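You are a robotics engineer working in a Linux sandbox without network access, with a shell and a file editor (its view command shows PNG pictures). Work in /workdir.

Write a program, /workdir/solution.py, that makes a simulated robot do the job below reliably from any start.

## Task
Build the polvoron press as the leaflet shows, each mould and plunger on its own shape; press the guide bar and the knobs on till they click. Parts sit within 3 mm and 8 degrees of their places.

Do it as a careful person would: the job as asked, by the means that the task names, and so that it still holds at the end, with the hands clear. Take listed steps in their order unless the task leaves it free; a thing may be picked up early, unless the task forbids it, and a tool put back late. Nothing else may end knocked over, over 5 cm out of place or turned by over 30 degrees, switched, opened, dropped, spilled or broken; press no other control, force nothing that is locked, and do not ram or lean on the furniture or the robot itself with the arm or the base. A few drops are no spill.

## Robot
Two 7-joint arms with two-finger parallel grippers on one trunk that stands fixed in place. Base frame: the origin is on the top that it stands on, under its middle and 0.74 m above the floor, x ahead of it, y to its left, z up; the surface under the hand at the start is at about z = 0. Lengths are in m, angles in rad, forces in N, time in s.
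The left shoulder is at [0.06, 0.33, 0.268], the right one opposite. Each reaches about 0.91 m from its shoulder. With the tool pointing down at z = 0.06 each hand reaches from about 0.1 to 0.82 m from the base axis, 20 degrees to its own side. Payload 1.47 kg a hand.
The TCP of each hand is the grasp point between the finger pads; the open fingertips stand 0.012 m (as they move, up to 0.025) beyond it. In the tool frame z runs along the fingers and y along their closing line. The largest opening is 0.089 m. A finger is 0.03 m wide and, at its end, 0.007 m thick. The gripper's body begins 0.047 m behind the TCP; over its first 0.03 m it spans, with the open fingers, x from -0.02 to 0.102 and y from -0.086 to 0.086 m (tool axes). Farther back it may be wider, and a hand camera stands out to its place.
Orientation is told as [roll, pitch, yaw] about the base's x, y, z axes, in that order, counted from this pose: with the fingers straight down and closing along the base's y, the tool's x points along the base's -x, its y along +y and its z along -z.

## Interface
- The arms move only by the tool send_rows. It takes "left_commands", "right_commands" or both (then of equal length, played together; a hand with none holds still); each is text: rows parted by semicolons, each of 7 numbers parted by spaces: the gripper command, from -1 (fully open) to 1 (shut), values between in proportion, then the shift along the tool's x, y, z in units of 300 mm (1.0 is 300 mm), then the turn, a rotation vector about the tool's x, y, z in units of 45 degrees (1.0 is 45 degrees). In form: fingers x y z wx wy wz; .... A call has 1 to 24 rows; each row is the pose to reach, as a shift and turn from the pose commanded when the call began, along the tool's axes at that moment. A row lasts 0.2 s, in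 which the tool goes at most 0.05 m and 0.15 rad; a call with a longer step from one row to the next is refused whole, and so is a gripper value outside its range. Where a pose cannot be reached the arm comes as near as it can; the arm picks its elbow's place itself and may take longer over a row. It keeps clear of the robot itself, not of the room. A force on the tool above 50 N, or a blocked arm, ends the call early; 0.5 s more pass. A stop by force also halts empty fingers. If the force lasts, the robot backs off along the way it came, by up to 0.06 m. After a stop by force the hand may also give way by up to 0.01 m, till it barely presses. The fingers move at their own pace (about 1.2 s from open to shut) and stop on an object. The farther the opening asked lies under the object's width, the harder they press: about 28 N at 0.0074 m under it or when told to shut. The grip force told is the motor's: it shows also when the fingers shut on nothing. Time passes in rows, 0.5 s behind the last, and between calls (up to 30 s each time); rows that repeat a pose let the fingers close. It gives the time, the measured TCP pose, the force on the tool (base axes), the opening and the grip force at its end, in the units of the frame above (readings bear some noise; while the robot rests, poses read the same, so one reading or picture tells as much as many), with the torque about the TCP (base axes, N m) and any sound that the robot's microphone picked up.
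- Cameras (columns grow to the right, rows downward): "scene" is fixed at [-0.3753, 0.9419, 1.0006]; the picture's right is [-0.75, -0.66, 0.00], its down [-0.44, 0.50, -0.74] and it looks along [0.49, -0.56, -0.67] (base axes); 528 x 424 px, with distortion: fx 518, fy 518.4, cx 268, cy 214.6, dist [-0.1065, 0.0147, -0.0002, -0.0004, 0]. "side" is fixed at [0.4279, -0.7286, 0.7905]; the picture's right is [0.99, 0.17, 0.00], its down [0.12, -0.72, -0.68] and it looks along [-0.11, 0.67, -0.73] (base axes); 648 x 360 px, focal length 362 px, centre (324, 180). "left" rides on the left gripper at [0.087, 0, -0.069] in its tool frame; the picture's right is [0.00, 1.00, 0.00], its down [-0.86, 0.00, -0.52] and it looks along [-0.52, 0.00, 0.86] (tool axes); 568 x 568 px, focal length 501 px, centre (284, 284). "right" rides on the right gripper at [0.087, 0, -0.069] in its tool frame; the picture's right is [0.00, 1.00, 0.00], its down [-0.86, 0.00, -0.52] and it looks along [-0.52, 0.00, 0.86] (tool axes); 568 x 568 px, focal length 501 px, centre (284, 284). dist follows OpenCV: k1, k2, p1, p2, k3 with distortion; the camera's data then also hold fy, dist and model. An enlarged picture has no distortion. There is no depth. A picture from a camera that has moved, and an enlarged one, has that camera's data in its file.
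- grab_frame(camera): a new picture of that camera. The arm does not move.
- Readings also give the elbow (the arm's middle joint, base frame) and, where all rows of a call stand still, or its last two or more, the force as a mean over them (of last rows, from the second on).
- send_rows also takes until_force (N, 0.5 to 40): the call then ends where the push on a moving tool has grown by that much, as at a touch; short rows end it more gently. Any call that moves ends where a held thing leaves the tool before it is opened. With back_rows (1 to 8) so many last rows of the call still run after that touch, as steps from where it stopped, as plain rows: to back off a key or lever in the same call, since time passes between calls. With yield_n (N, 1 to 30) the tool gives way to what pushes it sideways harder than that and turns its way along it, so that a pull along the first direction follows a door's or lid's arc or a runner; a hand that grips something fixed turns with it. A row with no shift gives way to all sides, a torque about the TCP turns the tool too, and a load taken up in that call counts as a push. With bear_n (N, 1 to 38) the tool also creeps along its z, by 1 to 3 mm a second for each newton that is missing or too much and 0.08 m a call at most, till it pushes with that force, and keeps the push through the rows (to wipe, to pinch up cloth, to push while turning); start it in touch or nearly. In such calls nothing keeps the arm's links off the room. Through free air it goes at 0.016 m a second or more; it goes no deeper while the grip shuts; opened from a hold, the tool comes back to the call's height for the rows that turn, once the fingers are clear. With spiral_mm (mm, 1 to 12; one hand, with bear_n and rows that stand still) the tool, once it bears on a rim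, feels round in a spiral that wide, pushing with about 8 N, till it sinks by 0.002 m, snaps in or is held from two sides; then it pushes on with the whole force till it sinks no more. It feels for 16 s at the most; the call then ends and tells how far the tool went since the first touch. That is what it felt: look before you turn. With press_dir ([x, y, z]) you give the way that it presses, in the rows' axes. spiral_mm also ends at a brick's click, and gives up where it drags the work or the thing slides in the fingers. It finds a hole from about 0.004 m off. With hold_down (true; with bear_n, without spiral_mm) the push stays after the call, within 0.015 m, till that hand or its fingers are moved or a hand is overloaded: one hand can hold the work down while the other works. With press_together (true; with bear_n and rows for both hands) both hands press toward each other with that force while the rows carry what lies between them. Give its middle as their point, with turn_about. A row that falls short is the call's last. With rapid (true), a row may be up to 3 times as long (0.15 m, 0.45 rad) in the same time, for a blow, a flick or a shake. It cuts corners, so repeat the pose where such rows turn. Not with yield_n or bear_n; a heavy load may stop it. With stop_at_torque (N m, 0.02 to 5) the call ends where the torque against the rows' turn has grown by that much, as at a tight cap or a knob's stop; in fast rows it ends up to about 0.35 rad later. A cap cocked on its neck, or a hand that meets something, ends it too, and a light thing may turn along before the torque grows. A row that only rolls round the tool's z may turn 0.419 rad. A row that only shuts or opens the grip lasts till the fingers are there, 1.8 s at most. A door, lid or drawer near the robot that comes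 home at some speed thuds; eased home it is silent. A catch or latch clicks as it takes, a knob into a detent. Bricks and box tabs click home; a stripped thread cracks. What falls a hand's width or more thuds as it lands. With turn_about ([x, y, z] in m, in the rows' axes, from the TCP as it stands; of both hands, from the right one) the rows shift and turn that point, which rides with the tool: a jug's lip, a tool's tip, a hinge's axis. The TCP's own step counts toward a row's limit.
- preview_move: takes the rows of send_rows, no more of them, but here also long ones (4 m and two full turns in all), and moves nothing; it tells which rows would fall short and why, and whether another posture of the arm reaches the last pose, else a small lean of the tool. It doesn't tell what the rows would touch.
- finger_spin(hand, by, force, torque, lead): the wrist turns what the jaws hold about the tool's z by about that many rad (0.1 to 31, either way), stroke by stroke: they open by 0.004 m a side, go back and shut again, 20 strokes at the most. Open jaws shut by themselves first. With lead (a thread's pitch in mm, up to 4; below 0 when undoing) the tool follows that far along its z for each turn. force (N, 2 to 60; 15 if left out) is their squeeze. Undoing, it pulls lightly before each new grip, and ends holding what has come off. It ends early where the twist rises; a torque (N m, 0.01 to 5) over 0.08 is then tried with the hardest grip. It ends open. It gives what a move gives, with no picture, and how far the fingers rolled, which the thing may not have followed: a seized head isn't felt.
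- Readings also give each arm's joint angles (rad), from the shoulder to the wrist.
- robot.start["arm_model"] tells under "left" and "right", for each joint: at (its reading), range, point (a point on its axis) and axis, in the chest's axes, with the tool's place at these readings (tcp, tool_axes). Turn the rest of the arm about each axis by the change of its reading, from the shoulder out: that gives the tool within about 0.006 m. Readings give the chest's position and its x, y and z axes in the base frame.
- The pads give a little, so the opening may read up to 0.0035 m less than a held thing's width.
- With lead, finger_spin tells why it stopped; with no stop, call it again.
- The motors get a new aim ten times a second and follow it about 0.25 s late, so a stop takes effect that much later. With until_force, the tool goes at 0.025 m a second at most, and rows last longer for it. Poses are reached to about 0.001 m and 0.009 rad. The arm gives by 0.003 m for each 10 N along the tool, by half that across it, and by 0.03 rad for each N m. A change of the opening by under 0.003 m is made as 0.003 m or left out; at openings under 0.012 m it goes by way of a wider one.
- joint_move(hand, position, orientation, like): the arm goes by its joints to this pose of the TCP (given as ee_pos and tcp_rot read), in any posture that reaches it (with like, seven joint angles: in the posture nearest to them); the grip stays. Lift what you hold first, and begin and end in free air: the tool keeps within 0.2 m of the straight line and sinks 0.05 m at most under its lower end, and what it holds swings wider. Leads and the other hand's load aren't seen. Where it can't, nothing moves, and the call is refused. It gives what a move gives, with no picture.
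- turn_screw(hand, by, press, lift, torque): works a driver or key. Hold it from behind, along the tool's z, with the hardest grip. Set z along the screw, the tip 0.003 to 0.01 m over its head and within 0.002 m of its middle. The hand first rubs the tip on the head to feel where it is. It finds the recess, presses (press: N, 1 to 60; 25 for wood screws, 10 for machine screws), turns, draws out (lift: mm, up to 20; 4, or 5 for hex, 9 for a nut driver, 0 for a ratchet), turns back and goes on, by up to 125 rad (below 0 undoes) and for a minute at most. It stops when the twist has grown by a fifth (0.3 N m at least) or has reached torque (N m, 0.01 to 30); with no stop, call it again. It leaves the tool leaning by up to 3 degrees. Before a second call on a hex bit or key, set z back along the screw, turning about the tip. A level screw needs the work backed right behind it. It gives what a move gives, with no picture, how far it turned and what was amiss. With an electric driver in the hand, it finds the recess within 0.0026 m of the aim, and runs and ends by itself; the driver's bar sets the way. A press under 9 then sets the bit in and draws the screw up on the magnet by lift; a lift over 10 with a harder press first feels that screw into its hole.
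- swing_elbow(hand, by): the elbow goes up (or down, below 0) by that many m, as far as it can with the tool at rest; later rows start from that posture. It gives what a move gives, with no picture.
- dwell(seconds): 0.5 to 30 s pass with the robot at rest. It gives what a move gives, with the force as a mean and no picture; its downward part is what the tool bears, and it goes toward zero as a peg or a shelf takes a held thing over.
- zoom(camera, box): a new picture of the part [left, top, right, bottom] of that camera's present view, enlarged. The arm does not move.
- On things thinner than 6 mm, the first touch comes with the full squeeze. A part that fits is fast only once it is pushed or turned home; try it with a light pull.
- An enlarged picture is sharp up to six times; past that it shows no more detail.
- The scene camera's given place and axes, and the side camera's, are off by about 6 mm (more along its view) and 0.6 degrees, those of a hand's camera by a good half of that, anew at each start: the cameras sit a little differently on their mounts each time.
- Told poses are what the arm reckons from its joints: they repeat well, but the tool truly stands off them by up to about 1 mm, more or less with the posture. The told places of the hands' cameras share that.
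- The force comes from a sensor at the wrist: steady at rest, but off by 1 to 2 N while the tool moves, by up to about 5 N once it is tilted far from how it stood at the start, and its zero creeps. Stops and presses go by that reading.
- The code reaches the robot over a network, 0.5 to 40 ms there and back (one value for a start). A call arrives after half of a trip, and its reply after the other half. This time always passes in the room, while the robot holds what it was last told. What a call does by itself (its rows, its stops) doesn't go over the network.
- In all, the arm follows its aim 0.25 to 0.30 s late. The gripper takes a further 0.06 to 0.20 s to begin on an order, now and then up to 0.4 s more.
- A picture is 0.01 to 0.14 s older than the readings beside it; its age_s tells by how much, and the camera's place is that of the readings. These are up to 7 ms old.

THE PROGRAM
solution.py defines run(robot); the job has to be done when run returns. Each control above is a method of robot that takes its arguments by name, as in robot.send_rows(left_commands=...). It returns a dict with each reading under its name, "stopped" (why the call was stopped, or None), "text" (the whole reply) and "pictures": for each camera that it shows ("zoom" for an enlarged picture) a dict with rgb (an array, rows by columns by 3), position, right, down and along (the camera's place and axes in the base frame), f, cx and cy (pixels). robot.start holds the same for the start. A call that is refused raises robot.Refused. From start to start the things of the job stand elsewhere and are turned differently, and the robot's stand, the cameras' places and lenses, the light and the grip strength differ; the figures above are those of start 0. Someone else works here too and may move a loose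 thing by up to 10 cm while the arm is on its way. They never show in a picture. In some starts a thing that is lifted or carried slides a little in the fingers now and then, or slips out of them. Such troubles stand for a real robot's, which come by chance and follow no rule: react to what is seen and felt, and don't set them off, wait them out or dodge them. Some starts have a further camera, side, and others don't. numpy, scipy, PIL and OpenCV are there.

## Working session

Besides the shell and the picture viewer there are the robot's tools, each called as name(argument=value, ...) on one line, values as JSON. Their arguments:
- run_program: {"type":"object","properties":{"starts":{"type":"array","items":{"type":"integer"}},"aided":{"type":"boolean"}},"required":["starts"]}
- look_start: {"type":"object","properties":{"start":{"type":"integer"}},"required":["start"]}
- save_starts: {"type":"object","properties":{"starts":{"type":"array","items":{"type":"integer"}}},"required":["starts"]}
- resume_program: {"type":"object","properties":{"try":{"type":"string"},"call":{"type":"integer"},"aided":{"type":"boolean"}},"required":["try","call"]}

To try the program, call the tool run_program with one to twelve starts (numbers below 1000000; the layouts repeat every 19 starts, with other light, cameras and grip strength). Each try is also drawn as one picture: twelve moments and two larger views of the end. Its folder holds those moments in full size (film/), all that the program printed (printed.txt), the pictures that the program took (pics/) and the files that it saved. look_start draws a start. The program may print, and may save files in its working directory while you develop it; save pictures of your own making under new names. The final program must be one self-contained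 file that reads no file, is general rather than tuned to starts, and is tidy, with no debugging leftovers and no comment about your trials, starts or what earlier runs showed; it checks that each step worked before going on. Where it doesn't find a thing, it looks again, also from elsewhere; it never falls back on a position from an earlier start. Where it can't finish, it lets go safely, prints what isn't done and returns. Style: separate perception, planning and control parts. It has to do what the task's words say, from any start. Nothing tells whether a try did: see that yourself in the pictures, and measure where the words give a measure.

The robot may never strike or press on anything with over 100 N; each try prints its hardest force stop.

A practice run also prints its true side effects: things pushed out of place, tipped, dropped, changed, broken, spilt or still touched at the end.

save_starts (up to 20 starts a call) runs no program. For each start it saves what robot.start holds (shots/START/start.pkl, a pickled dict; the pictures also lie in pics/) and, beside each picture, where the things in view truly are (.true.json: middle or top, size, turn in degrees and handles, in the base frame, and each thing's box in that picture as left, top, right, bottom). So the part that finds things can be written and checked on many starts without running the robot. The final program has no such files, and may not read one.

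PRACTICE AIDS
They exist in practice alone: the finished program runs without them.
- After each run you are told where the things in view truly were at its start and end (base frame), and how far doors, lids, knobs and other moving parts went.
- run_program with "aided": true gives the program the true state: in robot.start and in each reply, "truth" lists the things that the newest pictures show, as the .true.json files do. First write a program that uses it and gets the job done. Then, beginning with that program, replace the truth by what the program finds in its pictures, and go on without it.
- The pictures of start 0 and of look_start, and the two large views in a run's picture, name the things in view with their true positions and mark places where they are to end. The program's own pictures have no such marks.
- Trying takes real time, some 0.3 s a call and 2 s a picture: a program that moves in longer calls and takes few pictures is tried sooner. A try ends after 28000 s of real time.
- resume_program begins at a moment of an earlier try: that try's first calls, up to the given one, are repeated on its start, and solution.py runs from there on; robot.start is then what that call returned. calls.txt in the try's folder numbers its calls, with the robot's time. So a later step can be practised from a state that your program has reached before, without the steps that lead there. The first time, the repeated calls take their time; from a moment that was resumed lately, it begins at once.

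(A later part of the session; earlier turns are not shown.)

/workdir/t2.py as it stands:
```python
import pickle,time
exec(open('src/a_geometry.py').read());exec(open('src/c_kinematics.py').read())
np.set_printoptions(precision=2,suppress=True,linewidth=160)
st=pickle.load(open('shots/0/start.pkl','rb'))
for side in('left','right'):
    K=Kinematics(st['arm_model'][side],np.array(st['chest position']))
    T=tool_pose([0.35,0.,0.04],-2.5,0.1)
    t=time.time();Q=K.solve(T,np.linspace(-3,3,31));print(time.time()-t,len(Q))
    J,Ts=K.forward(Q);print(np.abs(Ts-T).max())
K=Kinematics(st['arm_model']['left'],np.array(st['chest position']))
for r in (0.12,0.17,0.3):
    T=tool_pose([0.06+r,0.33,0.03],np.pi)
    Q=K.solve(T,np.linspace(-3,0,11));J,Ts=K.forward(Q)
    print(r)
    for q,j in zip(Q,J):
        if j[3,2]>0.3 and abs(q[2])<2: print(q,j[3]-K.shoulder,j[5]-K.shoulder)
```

```bash
cd /workdir; cat src/d1_views.py src/d2_finding.py
```

```text
def picture_pose(picture):
    axes = np.c_[picture["right"], picture["down"], picture["along"]]
    return pose(picture["position"], Rotation.from_matrix(axes).as_matrix())


class View:
    """A picture from a hand's camera, with the poses of the tool and of the camera."""

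    def __init__(self, picture, tool, mount, opening):
        self.rgb = np.ascontiguousarray(picture["rgb"])
        self.tool, self.camera, self.opening = tool, tool @ mount, opening
        self.focal = float(picture["f"])
        self.centre = np.array([picture["cx"], picture["cy"]], float) - 0.5
        self.size = np.array(self.rgb.shape[1::-1])
        self._tones, self._fields = {}, {}

    def shifted(self, step):
        view = copy.copy(self)
        view.tool, view.camera = shifted(self.tool, step), shifted(self.camera, step)
        return view

    def project(self, points):
        local = carry(inverse(self.camera), points)
        return local[..., :2] / np.maximum(local[..., 2:], 1e-3) * self.focal + self.centre

    def pixel_size(self, point):
        return carry(inverse(self.camera), point)[..., 2] / self.focal

    def on_plane(self, pixels, z):
        rays = np.c_[(np.atleast_2d(pixels) - self.centre) / self.focal, np.ones(len(np.atleast_2d(pixels)))]
        rays = rays @ self.camera[:3, :3].T
        return self.camera[:3, 3] + rays * (z - self.camera[2, 3]) / np.minimum(rays[:, 2:], -0.05)

    def shows(self, points, blockers=()):
        """Which points lie in the picture, clear of the fingers and of the (model, pose) blockers."""
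        pixels = self.project(points)
        clear = ((pixels > 4) & (pixels < self.size - 5)).all(1)
        for model, place in [(finger_model(self.opening), self.tool), *blockers]:
            if clear.any():
                local = inverse(place)
                clear[clear] = ~model.hides(carry(local, points[clear]), carry(local, self.camera[:3, 3]), 1.2 * MM)
        return clear

    def colours(self, points):
        pixels = np.clip(np.round(self.project(points)), 0, self.size - 1).astype(int)
        return np.exp(self.tone(1)[pixels[:, 1], pixels[:, 0]]) - 20

    def tone(self, level):
        """The logarithm of the colours, blurred more with each level."""
        if level not in self._tones:
            self._tones[level] = cv2.GaussianBlur(np.log(self.rgb + np.float32(20)), (0, 0), 0.7 * 2 ** level)
        return self._tones[level]

    def direction_field(self, level, blur):
        key = level, round(blur, 1)
        if key not in self._fields:
            self._fields[key] = cv2.GaussianBlur(edge_directions(self.tone(level), 2 ** level), (0, 0), blur)
        return self._fields[key]

    def nearest_edges(self, pixels, normals, reach):
        """For each pixel: how far along its normal the likeliest edge lies, and how clear it is (0 to 1)."""
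        step = max(0.5, reach / 12)
        image = self.tone(int(np.clip(np.round(np.log2(step) + 0.5), 0, 3)))
        half = int(np.ceil(reach / step)) + 2
        offsets = np.arange(-half, half + 1) * step
        along = np.c_[-normals[:, 1], normals[:, 0]] * max(1, step)
        profile = 0
        for aside in (-2, 0, 2):
            at = (pixels[:, None] + offsets[:, None] * normals[:, None] + aside * along[:, None]).astype(np.float32)
            profile = profile + cv2.remap(image, at, None, cv2.INTER_LINEAR, borderMode=cv2.BORDER_REPLICATE) / 3
        slope = np.linalg.norm(profile[:, 2:] - profile[:, :-2], axis=2) * max(1, 1 / step)
        before, here, after, offsets = slope[:, :-2], slope[:, 1:-1], slope[:, 2:], offsets[2:-2]
        merit = np.minimum(here, 0.25) * (here >= before) * (here > after) * np.exp(-1.4 * (offsets / reach) ** 2)
        best = np.arange(len(pixels)), merit.argmax(1)
        before, here, after = before[best], here[best], after[best]
        fine = np.clip(0.5 * (before - after) / (before - 2 * here + after - 1e-9), -1, 1)
        return offsets[best[1]] + step * fine, np.clip((here - 0.03) / 0.08, 0, 1) * (merit[best] > 0)


def edge_directions(tone, scale=1.0):
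    """Edges as doubled-angle vectors whose length saturates at 1, whatever their contrast."""
    dx, dy = (cv2.Sobel(tone, cv2.CV_32F, a, 1 - a, scale=scale / 8) for a in (1, 0))
    xx, yy, xy = (dx * dx).sum(2), (dy * dy).sum(2), (dx * dy).sum(2)
    floor = max(0.05 ** 2, 12 * float(np.median((xx + yy)[::4, ::4])))
    return np.dstack([xx - yy, 2 * xy]) / (xx + yy + floor)[..., None]


def doubled(normals):
    return np.stack([normals[..., 0] ** 2 - normals[..., 1] ** 2, 2 * normals[..., 0] * normals[..., 1]], -1)


def visible_edges(view, model, place, blockers):
    """The model's edge points that the view shows: base-frame points, pixel normals and weights."""
    eye = carry(inverse(place), view.camera[:3, 3])
    points, tangents, weights = model.edges(eye)
    keep = ~model.hides(points, eye)
    points, tangents, weights = carry(place, points[keep]), tangents[keep] @ place[:3, :3].T, weights[keep]
    keep = view.shows(points, blockers)
    points, tangents, weights = points[keep], tangents[keep], weights[keep]
    along = view.project(points + 0.1 * MM * tangents) - view.project(points)
    return points, unit(np.c_[along[:, 1], -along[:, 0]]), weights


@dataclass
class EdgeMatch:
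    """How far a model's edge points lie off the picture's edges, and how a twist would change that."""
    points: np.ndarray
    gradients: np.ndarray
    misses: np.ndarray
    clarity: np.ndarray
    weights: np.ndarray
    normals: np.ndarray
    noise: float

    @classmethod
    def make(cls, view, model, place, blockers, reach):
        points, normals, weights = visible_edges(view, model, place, blockers)
        if len(points) < 6:
            return None
        pixels, sizes = view.project(points), view.pixel_size(points)
        offsets, clarity = view.nearest_edges(pixels, normals, max(2.0, reach / np.median(sizes)))
        gradients = np.c_[normals, -(normals * (pixels - view.centre)).sum(1) / view.focal] @ view.camera[:3, :3].T
        return cls(points, gradients, -offsets * sizes, clarity, weights, normals, max(0.1 * MM, 0.35 * np.median(sizes)))

    def slopes(self, pivot):
        """The change of the misses with a shift along, and a turn about, the axes of the pose pivot."""
        moments = np.cross(self.points - pivot[:3, 3], self.gradients)
        return np.c_[self.gradients @ pivot[:3, :3], moments @ pivot[:3, :3]]

    def trust(self, misses, reach):
        """Robust weights; neighbouring points err together, so a view counts as a few dozen readings."""
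        share = min(1.0, 40 / self.weights.sum())
        width = max(0.25 * reach, 2 * self.noise)
        return share * self.weights * self.clarity / self.noise ** 2 / (1 + (misses / width) ** 2) ** 2

    def agreement(self):
        return self.weights * self.clarity * (np.abs(self.misses) < 3 * self.noise)

    def evenness(self):
        """The share of the edges that agree in the direction in which it is least."""
        shares = (self.normals @ circle(1).outline(0, 12)[1].T) ** 4
        return (self.agreement() @ shares / (self.weights @ shares + 0.5)).min()

    def closeness(self):
        return (self.weights * np.sqrt(self.clarity) * np.exp(-(self.misses / (1.7 * self.noise)) ** 2)).sum()


def twist(values):
    return pose(values[:3], turn(values[3:]))


def solve_twists(matches, slopes, values, spread, reach):
    """The robust least-squares step of the values, which are expected to lie within spread of zero."""
    step = np.zeros(len(values))
    for _ in range(6):
        normal, pull = np.diag(1 / spread ** 2), values / spread ** 2
        for match, slope in zip(matches, slopes):
            trust = match.trust(match.misses + slope @ step, reach)
            normal, pull = normal + slope.T @ (trust[:, None] * slope), pull + slope.T @ (trust * match.misses)
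        step = -np.linalg.solve(normal, pull)
    return step


@dataclass
class Fit:
    """A pose, the share of the visible edges that agree with it, how many were visible, and finer measures."""
    pose: np.ndarray
    score: float = 0.0
    support: float = 0.0
    rank: float = 0.0
    evenness: float = 0.0

    def good(self, least=0.55):
        return self.score >= least and self.support >= 15


def refine(model, start, views, spread, blockers=(), reach=2 * MM, axes=None, expected=None):
    """Fits the model to the views' edges; spread tells how far it may shift along and turn about the axes."""
    expected = start if expected is None else expected
    pivot = pose(carry(expected, model.skin.mean(0)), axes)
    offset = inverse(pivot) @ start @ inverse(expected) @ pivot
    values, place = np.r_[offset[:3, 3], turn_vector(offset[:3, :3])], start
    for share in (1.0, 0.7, 0.45, 0.3, 0.2, None):
        now = max(reach * share, 0.5 * MM) if share else 0.5 * MM
        matches = [m for m in (EdgeMatch.make(view, model, place, blockers, now) for view in views) if m]
        if not matches:
            return Fit(place)
        if share:
            moved = shifted(pivot, pivot[:3, :3] @ values[:3])
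            values = values + solve_twists(matches, [m.slopes(moved) for m in matches], values, np.array(spread), now)
            place = pivot @ twist(values) @ inverse(pivot) @ expected
    support = sum(m.weights.sum() for m in matches)
    agreeing, closeness = np.sum([(m.agreement().sum(), m.closeness()) for m in matches], 0)
    return Fit(place, agreeing / support, support, closeness / (support + 8), matches[-1].evenness())


def best_of(fits):
    return max(fits, key=lambda fit: fit.rank)


def at_best_depth(model, start, view, spread, blockers, axes=None):
    """Refines the pose from several distances along the line of sight, and keeps the best."""
    ray = unit(carry(start, model.skin.mean(0)) - view.camera[:3, 3])
    return best_of(refine(model, shifted(start, ray * depth), [view], spread, blockers, MM, axes)
                   for depth in np.arange(-12, 13, 3) * MM)


def crossing(eyes, points):
    """Where the lines from the eyes through the points come nearest, and the step from each line to there."""
    across = np.array([np.eye(3) - 0.9999 * np.outer(ray, ray) for ray in unit(np.subtract(points, eyes))])
    spot = np.linalg.solve(across.sum(0), np.einsum("nij,nj->i", across, points))
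    return spot, np.einsum("nij,nj->ni", across, spot - points)


def search(model, starts, view, span, blockers=(), axes=np.eye(3)):
    """Slides each start pose over the first two axes; gives the poses where edges agree most, the best first."""
    size, step = float(view.pixel_size(carry(starts[0], model.points.mean(0)))), max(0.8 * MM, span / 20)
    field = view.direction_field(int(np.clip(np.round(np.log2(0.3 * MM / size)), 0, 3)), max(0.6, 0.55 * step / size))
    line = spaced(-span, span, step)
    shifts = np.stack(np.meshgrid(line, line), -1).reshape(-1, 2) @ axes[:, :2].T
    results = []
    for start in starts:
        points, normals, weights = visible_edges(view, model, start, blockers)
        if len(points) >= 6:
            found = cv2.remap(field, view.project(points + shifts[:, None]).astype(np.float32), None, cv2.INTER_LINEAR)
            merit = np.einsum("gpc,pc->g", found, doubled(normals) * weights[:, None]) / (weights.sum() + 5)
            peaks = np.flatnonzero(merit >= ndimage.maximum_filter(merit.reshape(len(line), -1), 3).ravel())
            results += [(merit[i], shifted(start, shifts[i])) for i in peaks[np.argsort(-merit[peaks])[:3]]]
    return [place for _, place in sorted(results, key=lambda result: -result[0])]


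def best_fit(model, starts, view, span, spread, blockers=(), axes=np.eye(3), tries=6, thorough=False):
    """Refines the likeliest poses around the starts and keeps the one that agrees best with the view."""
    best = Fit(starts[0])
    for start in search(model, starts, view, span, blockers, axes)[:tries]:
        best = best_of([best, refine(model, start, [view], spread, blockers, axes=axes)])
        if best.score > 0.93 and not thorough:
            break
    return best
TABLE_AREA = np.array([[-0.05, -0.8], [0.62, 0.8]])
BAR_AT_REST = np.array([4 * MM, 4 * MM, 0.5 * MM, 0.03, 0.02, 0.05])


class TopView:
    """A view redrawn as from straight above on a level plane, in which outlines are sought."""

    def __init__(self, view, z, blockers=(), size=MM):
        corners = view.on_plane(view.size * np.array([[0, 0], [0, 1], [1, 0], [1, 1]]), z)[:, :2]
        low, high = np.maximum(corners.min(0), TABLE_AREA[0]), np.minimum(corners.max(0), TABLE_AREA[1])
        self.z, self.size, self.origin = z, size, low
        x, y = np.meshgrid(*(np.arange(a, max(b, a + 8 * size), size) for a, b in zip(low, high)))
        points = np.dstack([x, y, np.full(x.shape, z)])
        level = int(np.clip(np.round(np.log2(0.6 * size / view.pixel_size(points.mean((0, 1))))), 0, 3))
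        tone = cv2.remap(view.tone(level), view.project(points).astype(np.float32), None, cv2.INTER_LINEAR,
                         borderMode=cv2.BORDER_REPLICATE)
        coarse = points[::4, ::4]
        shown = view.shows(coarse.reshape(-1, 3), blockers).reshape(coarse.shape[:2])
        shown = np.kron(shown, np.ones((4, 4), np.float32))[:x.shape[0], :x.shape[1], None]
        self.field = cv2.GaussianBlur(edge_directions(tone) * shown, (0, 0), 0.7)
        self.light = np.clip(40 * tone[..., 1] * shown[..., 0], 0, 255).astype(np.uint8)

    def pale_strips(self):
        """The points of each narrow patch that is paler than what lies around it."""
        pale = self.light > cv2.medianBlur(self.light, int(35 * MM / self.size) * 2 + 1) + 8.0
        count, labels = cv2.connectedComponents(cv2.morphologyEx(np.uint8(pale), cv2.MORPH_OPEN, np.ones((5, 5))))
        return [self.origin + np.argwhere(labels == label)[:, ::-1] * self.size for label in range(1, count)]

    def matches(self, outline, period, count, least, crowded=False):
        """The places (merit, x, y, yaw) where an outline, given by its points and normals, stands out most."""
        points, normals = outline
        half = int(np.linalg.norm(points, axis=1).max() / self.size) + 2
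        yaws = np.arange(0, period - 0.01, np.radians(7.5)) if period else [0.0]
        merits = []
        for yaw in yaws:
            rotation = turn(UP * yaw)[:2, :2]
            columns, rows = np.round(points @ rotation.T / self.size).astype(int).T + half
            kernel = np.zeros((2 * half + 1, 2 * half + 1, 2), np.float32)
            np.add.at(kernel, (rows, columns), doubled(normals @ rotation.T) / len(points))
            merits.append(sum(cv2.filter2D(self.field[..., c], -1, kernel[..., c], borderType=cv2.BORDER_CONSTANT)
                              for c in (0, 1)))
        merit, best = np.max(merits, 0), np.argmax(merits, 0)
        apart = min(half, 17) if crowded else half
        rows, columns = np.nonzero((merit >= cv2.dilate(merit, np.ones((apart, apart)))) & (merit > least))
        found = [(merit[r, c], *(self.origin + np.array([c, r]) * self.size), yaws[best[r, c]])
                 for r, c in zip(rows, columns)]
        return sorted(found, reverse=True)[:count]


def outline_from_above(model, place):
    """The points and normals of the model's edges as they show from straight above, as many across as along x."""
    eye = carry(inverse(place), UP * 10)
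    points, tangents, _ = model.edges(eye)
    keep = ~model.hides(points, eye)
    points, normals = carry(place, points[keep])[:, :2], unit(np.cross(tangents[keep] @ place[:3, :3].T, UP))[:, :2]
    across = np.abs(normals[:, 0]) > 0.7
    chosen = np.r_[np.resize(np.flatnonzero(across), 100), np.resize(np.flatnonzero(~across), 100)]
    return points[chosen], normals[chosen]


def edge_merit(view, model, place):
    """A quick measure of how well the picture's edges run along the model's."""
    points, normals, weights = visible_edges(view, model, place, ())
    if len(points) < 6:
        return 0.0
    size = float(np.median(view.pixel_size(points)))
    field = view.direction_field(int(np.clip(np.round(np.log2(0.5 * MM / size)), 0, 3)), max(0.7, 0.8 * MM / size))
    found = cv2.remap(field, view.project(points)[None].astype(np.float32), None, cv2.INTER_LINEAR)[0]
    return float((found * doubled(normals)).sum(1) @ weights / (weights.sum() + 0.25 * model.weights.sum()))


def spanning(a, b, p, q, z):
    """The upright pose that brings a thing's spots a and b (along its x) onto p and q, if they are as far apart."""
    gap = np.subtract(q, p)
    if abs(np.linalg.norm(gap) / (b[0] - a[0]) - 1) > 0.08:
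        return []
    return [upright(*np.add(p, q) / 2, z, np.arctan2(gap[1], gap[0])) @ upright(*-np.add(a, b) / 2, 0)]


HUES = {"red": 5, "yellow": 40, "green": 115, "blue": 222, "purple": 290}


def colour_at(view, place, radius):
    """The name of the colour that the view shows on a level disc, or None where it is grey or hidden."""
    rings = np.vstack([circle(share * radius).outline(0, 12)[0] for share in (0.35, 0.7)])
    points = carry(place, np.c_[rings, np.zeros(len(rings))])
    points = points[view.shows(points)]
    if len(points) < 8:
        return None
    hue, saturation, _ = colorsys.rgb_to_hsv(*np.maximum(np.median(view.colours(points), 0), 1))
    return min(HUES, key=lambda name: abs(wrap(360 * hue - HUES[name], 360))) if saturation > 0.15 else None


def is_hole(view, place, radius):
    """Whether the view is darker within the radius of a place than in a ring around that."""
    ring = np.c_[circle(radius).outline(0, 12)[0], np.zeros(12)]
    inside, around = (np.median(view.colours(carry(place, share * ring)), 0) for share in (0.5, 1.75))
    return inside.max() < 0.8 * around.max()


def likeliest(view, model, places, spread, count=3):
    """The best fit among the few places whose edges agree most with the view."""
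    places = sorted(places, key=lambda place: -edge_merit(view, model, place))[:count]
    fits = [refine(model, place, [view], spread, reach=3 * MM, axes=place[:3, :3]) for place in places]
    return max(fits, key=lambda fit: edge_merit(view, model, fit.pose), default=None)


def find_bed(view, model):
    """The bed's pose, found by its row of coloured dots; None if the view does not show it."""
    places = []
    for _, x, y, _ in TopView(view, PLATE_Z).matches(circle(DOT_RADIUS).outline(0, 96), 0, 25, 0.3):
        places.append((x, y, colour_at(view, upright(x, y, PLATE_Z), DOT_RADIUS)))
    guesses = []
    for a, b in itertools.combinations(STATIONS, 2):
        for (*p, first), (*q, second) in itertools.permutations(places, 2):
            if (first, second) == (a.colour, b.colour):
                guesses += spanning((a.x, DOT_Y), (b.x, DOT_Y), p, q, 0.0)
    fit = likeliest(view, model, guesses, [5 * MM, 5 * MM, 3 * MM, 1e-3, 1e-3, 0.05])
    if fit and sum(colour_at(view, fit.pose @ upright(s.x, DOT_Y, PLATE_Z), DOT_RADIUS) == s.colour
                   for s in STATIONS) >= 3 and edge_merit(view, model, fit.pose) > 0.25:
        return fit.pose
    return None


def find_bar_by_holes(view, taken):
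    """The pose of a guide bar that lies flat on spots not taken; None if the view does not show it."""
    holes = [(x, y) for _, x, y, _ in TopView(view, 22 * MM).matches(circle(5 * MM).outline(0, 96), 0, 24, 0.45)
             if is_hole(view, upright(x, y, 22 * MM), 5 * MM) and not taken(x, y)]
    guesses = [guess for p, q in itertools.combinations(holes, 2) for a, b in zip(STATIONS, STATIONS[1:])
               for guess in spanning((a.x, 0), (b.x, 0), p, q, 22 * MM - BAR_HEIGHT)]
    fit = likeliest(view, bar_model(), guesses, [6 * MM, 6 * MM, 10 * MM, 0.03, 0.08, 0.05], 4)
    return fit.pose if fit and edge_merit(view, bar_model(), fit.pose) > 0.38 else None


def find_bar_by_colour(view, taken):
    """The same for a bar that lies flat or stands on its edge, and shows as a long pale strip."""
    model, fits = bar_model(1.0), []
    for points in TopView(view, 25 * MM).pale_strips():
        middle = points.mean(0)
        heading = np.linalg.svd(points - middle, full_matrices=False)[2][0]
        frame = upright(*middle, 0, np.arctan2(heading[1], heading[0]))
        along, across = ((points - middle) @ frame[:2, :2]).T
        if 0.18 < np.ptp(along) < 0.35 and np.ptp(across) < 0.05 and not taken(*middle):
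            rests = ((0, BAR_HEIGHT / 2), (np.pi / 2, BAR_HALF_WIDTH))
            for (roll, height), level in itertools.product(rests, np.array([0, 5, 10, 15]) * MM):
                starts = [frame @ pose((x, 0, level + height), turn([roll, 0, 0])) @ pose(-UP * BAR_HEIGHT / 2)
                          for x in (along.min() + BAR_HALF_LENGTH, along.max() - BAR_HALF_LENGTH)]
                fits.append(best_fit(model, starts, view, 14 * MM, BAR_AT_REST, axes=frame[:3, :3], thorough=True))
    fit = max(fits, key=lambda fit: edge_merit(view, model, fit.pose) + 0.3 * fit.evenness, default=None)
    log('    strip', [(round(edge_merit(view, model, f.pose), 2), float(round(f.score, 2)), desc(f.pose)) for f in [fit] if f])  # dev
    return fit.pose if fit and fit.good(0.7) else None


def calibrate(model, bed, views):
    """Fits the camera's mount and the bed's place together; gives both, and the share of edges that agree."""
    loose = [5 * MM, 5 * MM, 4 * MM, 0.005, 0.005, 0.02]
    places = [best_fit(model, [bed], view, 14 * MM, loose, tries=2).pose for view in views]
    spread = np.array([10 * MM, 10 * MM, 0.1 * MM, 1e-3, 1e-3, 0.03, *[3 * MM] * 3, *[0.006] * 3])
    values, first_bed, first_mount = np.zeros(12), bed, inverse(views[0].tool) @ views[0].camera
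    for reach, tolerance in np.array([(1, 30), (2, 3), (1.2, 1.2), (0.7, 0.7), (0.5, 0.5)]) * MM:
        matches, slopes = [], []
        for view, place in zip(views, places):
            match = EdgeMatch.make(view, model, place, (), reach)
            if match:
                moves = carry(bed @ inverse(place), match.points) - match.points
                match.misses = match.misses + (match.gradients * moves).sum(1)
                matches.append(match)
                slopes.append(np.c_[match.slopes(bed), -match.slopes(view.camera)])
        values = values + solve_twists(matches, slopes, values, spread, tolerance)
        bed, mount = first_bed @ twist(values[:6]), first_mount @ twist(values[6:])
        places = [bed] * len(views)
        for view in views:
            view.camera = view.tool @ mount
    return mount, bed, sum(m.agreement().sum() for m in matches) / max(sum(m.weights.sum() for m in matches), 1)
```

```bash
cd /workdir; ls view | head -50 | tr '\n' ' '; echo; ls runs | head -30 | tr '\n' ' '; ls runs/001* runs/001*/pics | head -40 | tr '\n' ' '; grep -il leaflet *.py | head
```

```text
a.png b.png b55_42.png b77_31.png b77_32.png b77_35.png d10.png d11.png d12.png d13.png d14.png d15.png d16.png d17.png d18.png d9.png m_left_0.png m_left_18.png m_left_9.png m_right_0.png m_right_18.png m_right_9.png m_scene_0.png m_scene_18.png m_scene_9.png m_side_0.png m_side_18.png m_side_9.png s1.png s10.png s11.png s12.png s13.png s15.png s16.png s17.png s2.png s4.png s7.png s9.png 
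002_start0 003_start0 004_start0 005_start0 006_start0 007_start0 008_start21 008_start25 008_start27 008_start29 008_start31 008_start34 008_start37 009_start25 010_start25 011_start40 011_start41 011_start42 011_start43 012_start44 012_start45 012_start46 012_start47 012_start48 012_start49 012_start50 012_start51 012_start52 012_start53 012_start54 solution.pyls: cannot access 'runs/001*': No such file or directory
ls: cannot access 'runs/001*/pics': No such file or directory
```

```bash
cd /workdir; ls runs/002_start0 runs/002_start0/pics | tr '\n' ' ' | cut -c1-900; echo; ls pics | head -30 | tr '\n' ' '; grep -n -i "leaf" e*.py t1.py t2.py | head -5 | cut -c1-200
```

```text
runs/002_start0: calls.txt film film.png leaf.pkl leaf.png leaf0.pkl leaf0.png leaf1.pkl leaf1.png leaf2.pkl leaf2.png leaf3.pkl leaf3.png pics printed.txt solution.py  runs/002_start0/pics: 000_left.json 000_left.png 000_right.json 000_right.png 000_scene.json 000_scene.png 000_side.json 000_side.png 002_right.json 002_right.png 003_zoom.json 003_zoom.png 004_zoom.json 004_zoom.png 005_zoom.json 005_zoom.png 006_zoom.json 006_zoom.png 
```

View /workdir/runs/002_start0/leaf.png

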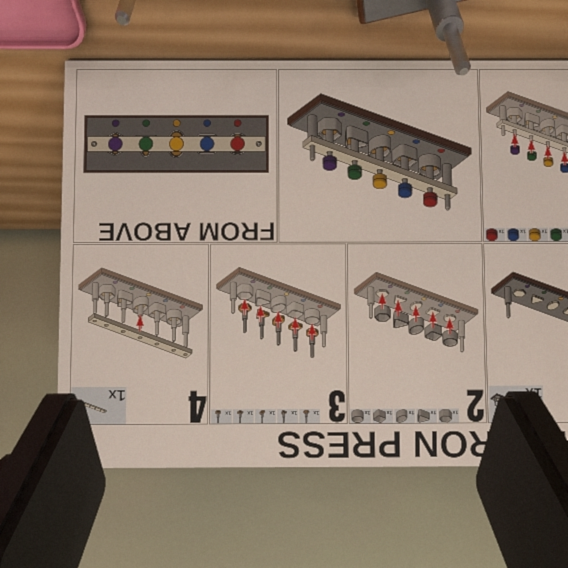

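```bash
cd /workdir; rm -rf src_bak6; cp -r src src_bak6; git mv 2>/dev/null; mv src/c_kinematics.py src/e0_kinematics.py; for f in src/*.py; do awk -v f=$f 'length>120 && !/# dev$/ {print f":"NR": "$0}' $f; done; cat ed.py; cat names.py | head -30; python3 -c "import pyflakes" ; grep -n "c_kinematics" *.py | head
```

```text
src/a_geometry.py:40:     points, directions = (np.transpose([np.interp(stations, length, column) for column in v.T]) for v in (points, directions))
src/b2_kit.py:54:     return model.loop(stem, 75.8 * MM, count=12, weight=0.5).loop(circle(2.53 * MM), PLUNGER_HEIGHT, count=12, weight=0.7)
src/b2_kit.py:78:     model = Model().column(side, 0, KNOB_HEIGHT - 4 * MM, fillet=4 * MM).loop(side, 0).loop(side, 9.0 * MM, count=24, weight=0.3)
src/b2_kit.py:143:     """All parts in the leaflet's order. The oval and the six-sided one lead, while the fingers have room beside them."""
src/d1_views.py:123:         return cls(points, gradients, -offsets * sizes, clarity, weights, normals, max(0.1 * MM, 0.35 * np.median(sizes)))
src/d3_scene.py:76:         sides = np.r_[self.room.right, self.room.left, self.bed[1, 3] + (-0.5, 0.5), spots[:, 1] - 0.15, spots[:, 1] + 0.15]
src/d3_scene.py:88:             np.hypot(*(p.pose[:2, 3] - (x, y))) < 22 * MM for p in self.loose() if p.pose is not None and p.kind is not BAR)
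src/d3_scene.py:137:                  for spot in top.matches(shape.outlines(kind.outline_grows), shape.period, 10, 0.62 if kind is MOULD else 0.42)]
src/d3_scene.py:143:             if left and len(failed) < 6 and not self.taken(x, y) and all(np.hypot(x - a, y - b) > 0.012 for a, b in failed):
src/d3_scene.py:188:         others = [(p, self.seat_of(p) if p.fitted else p.pose) for p in self.parts if p is not part and p.kind is part.kind]
src/d3_scene.py:202:             if len(seen) < 5 and not self.is_another(part, guess.pose) and all(np.abs(ends - e).max() > 6 * MM for e in seen):
src/d3_scene.py:215:             flipped = self._triangulate(part, turned_about(fit.pose, part.middle(fit.pose), np.pi * fit.pose[:3, 1]), views)
src/d3_scene.py:233:         middle, misses = crossing([view.camera[:3, 3] for view, _ in sights], [part.middle(fit.pose) for _, fit in sights])
src/d3_scene.py:299:             fit = max(fit, refine(model, start, views, BED_AT_REST * [1, 1, 1, 1, 1, 5], blockers, axes=axes), key=lambda f: f.score)
src/d3_scene.py:308:         fit = best_fit(stem_top_model(), [place], view, 3 * MM, [1.5 * MM, 1.5 * MM, 0.3 * MM, 1e-4, 1e-4, 1e-4], blockers)
src/d3_scene.py:320:             fit = max(fit, best_fit(part.model, starts, view, 5 * MM, spread, blockers, seat[:3, :3]), key=lambda f: f.score)
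src/e2_transfer.py:78:     return all(hand_gaps(shifted(place @ grip.tool, UP * rise), grip.width, head).min() > 2.5 * MM for rise in (0, 0.01, 0.02))
src/e2_transfer.py:187:         places = [part.resting(turn(UP * yaw) @ rotation, spot) for spot in sorted(spots, key=lambda s: distance_to(s, here))
src/e2_transfer.py:248:     return [scene.seat_of(part) @ upright(0, 0, 0, yaw) for yaw in np.arange(0, 2 * np.pi - 0.01, part.period or np.pi / 12)]
src/f1_arm.py:25:         return pose(self.reading("ee_pos"), Rotation.from_euler("xyz", self.reading("tcp_rot")).as_matrix() @ FINGERS_DOWN)
src/f1_arm.py:99:         return posture is not None and self._cross_to(above, posture, room) and (goal[2, 3] >= TRAVEL_Z or self.move(goal))
def sub(f,a,b):
    f='/workdir/src/'+f; s=open(f).read(); assert s.count(a)==1,(f,a,s.count(a)); open(f,'w').write(s.replace(a,b))
def span(f,a,b,new):
    f='/workdir/src/'+f; s=open(f).read(); i=s.index(a); j=s.index(b,i+1) if b else len(s); open(f,'w').write(s[:i]+new+s[j:])
import ast,builtins,sys
t=ast.parse(open('solution.py').read()); defs=set(dir(builtins)); used={}
for n in ast.walk(t):
    if isinstance(n,(ast.FunctionDef,ast.ClassDef)): defs.add(n.name)
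    elif isinstance(n,ast.arg): defs.add(n.arg)
    elif isinstance(n,ast.alias): defs.add((n.asname or n.name).split('.')[0])
    elif isinstance(n,ast.ExceptHandler) and n.name: defs.add(n.name)
    elif isinstance(n,ast.Name):
        if isinstance(n.ctx,ast.Store): defs.add(n.id)
        else: used[n.id]=1
    elif isinstance(n,ast.Attribute): used[n.attr]=used.get(n.attr,0)
print('undefined',[u for u,k in used.items() if k and u not in defs])
print('unused',[d for d in defs-set(dir(builtins)) if d not in used and not d.startswith('__')])
dev2.py:2:exec(open('/workdir/src/a_geometry.py').read());exec(open('/workdir/src/c_kinematics.py').read())
t2.py:2:exec(open('src/a_geometry.py').read());exec(open('src/c_kinematics.py').read())Traceback (most recent call last):
  File "<string>", line 1, in <module>
    import pyflakes
ModuleNotFoundError: No module named 'pyflakes'
```

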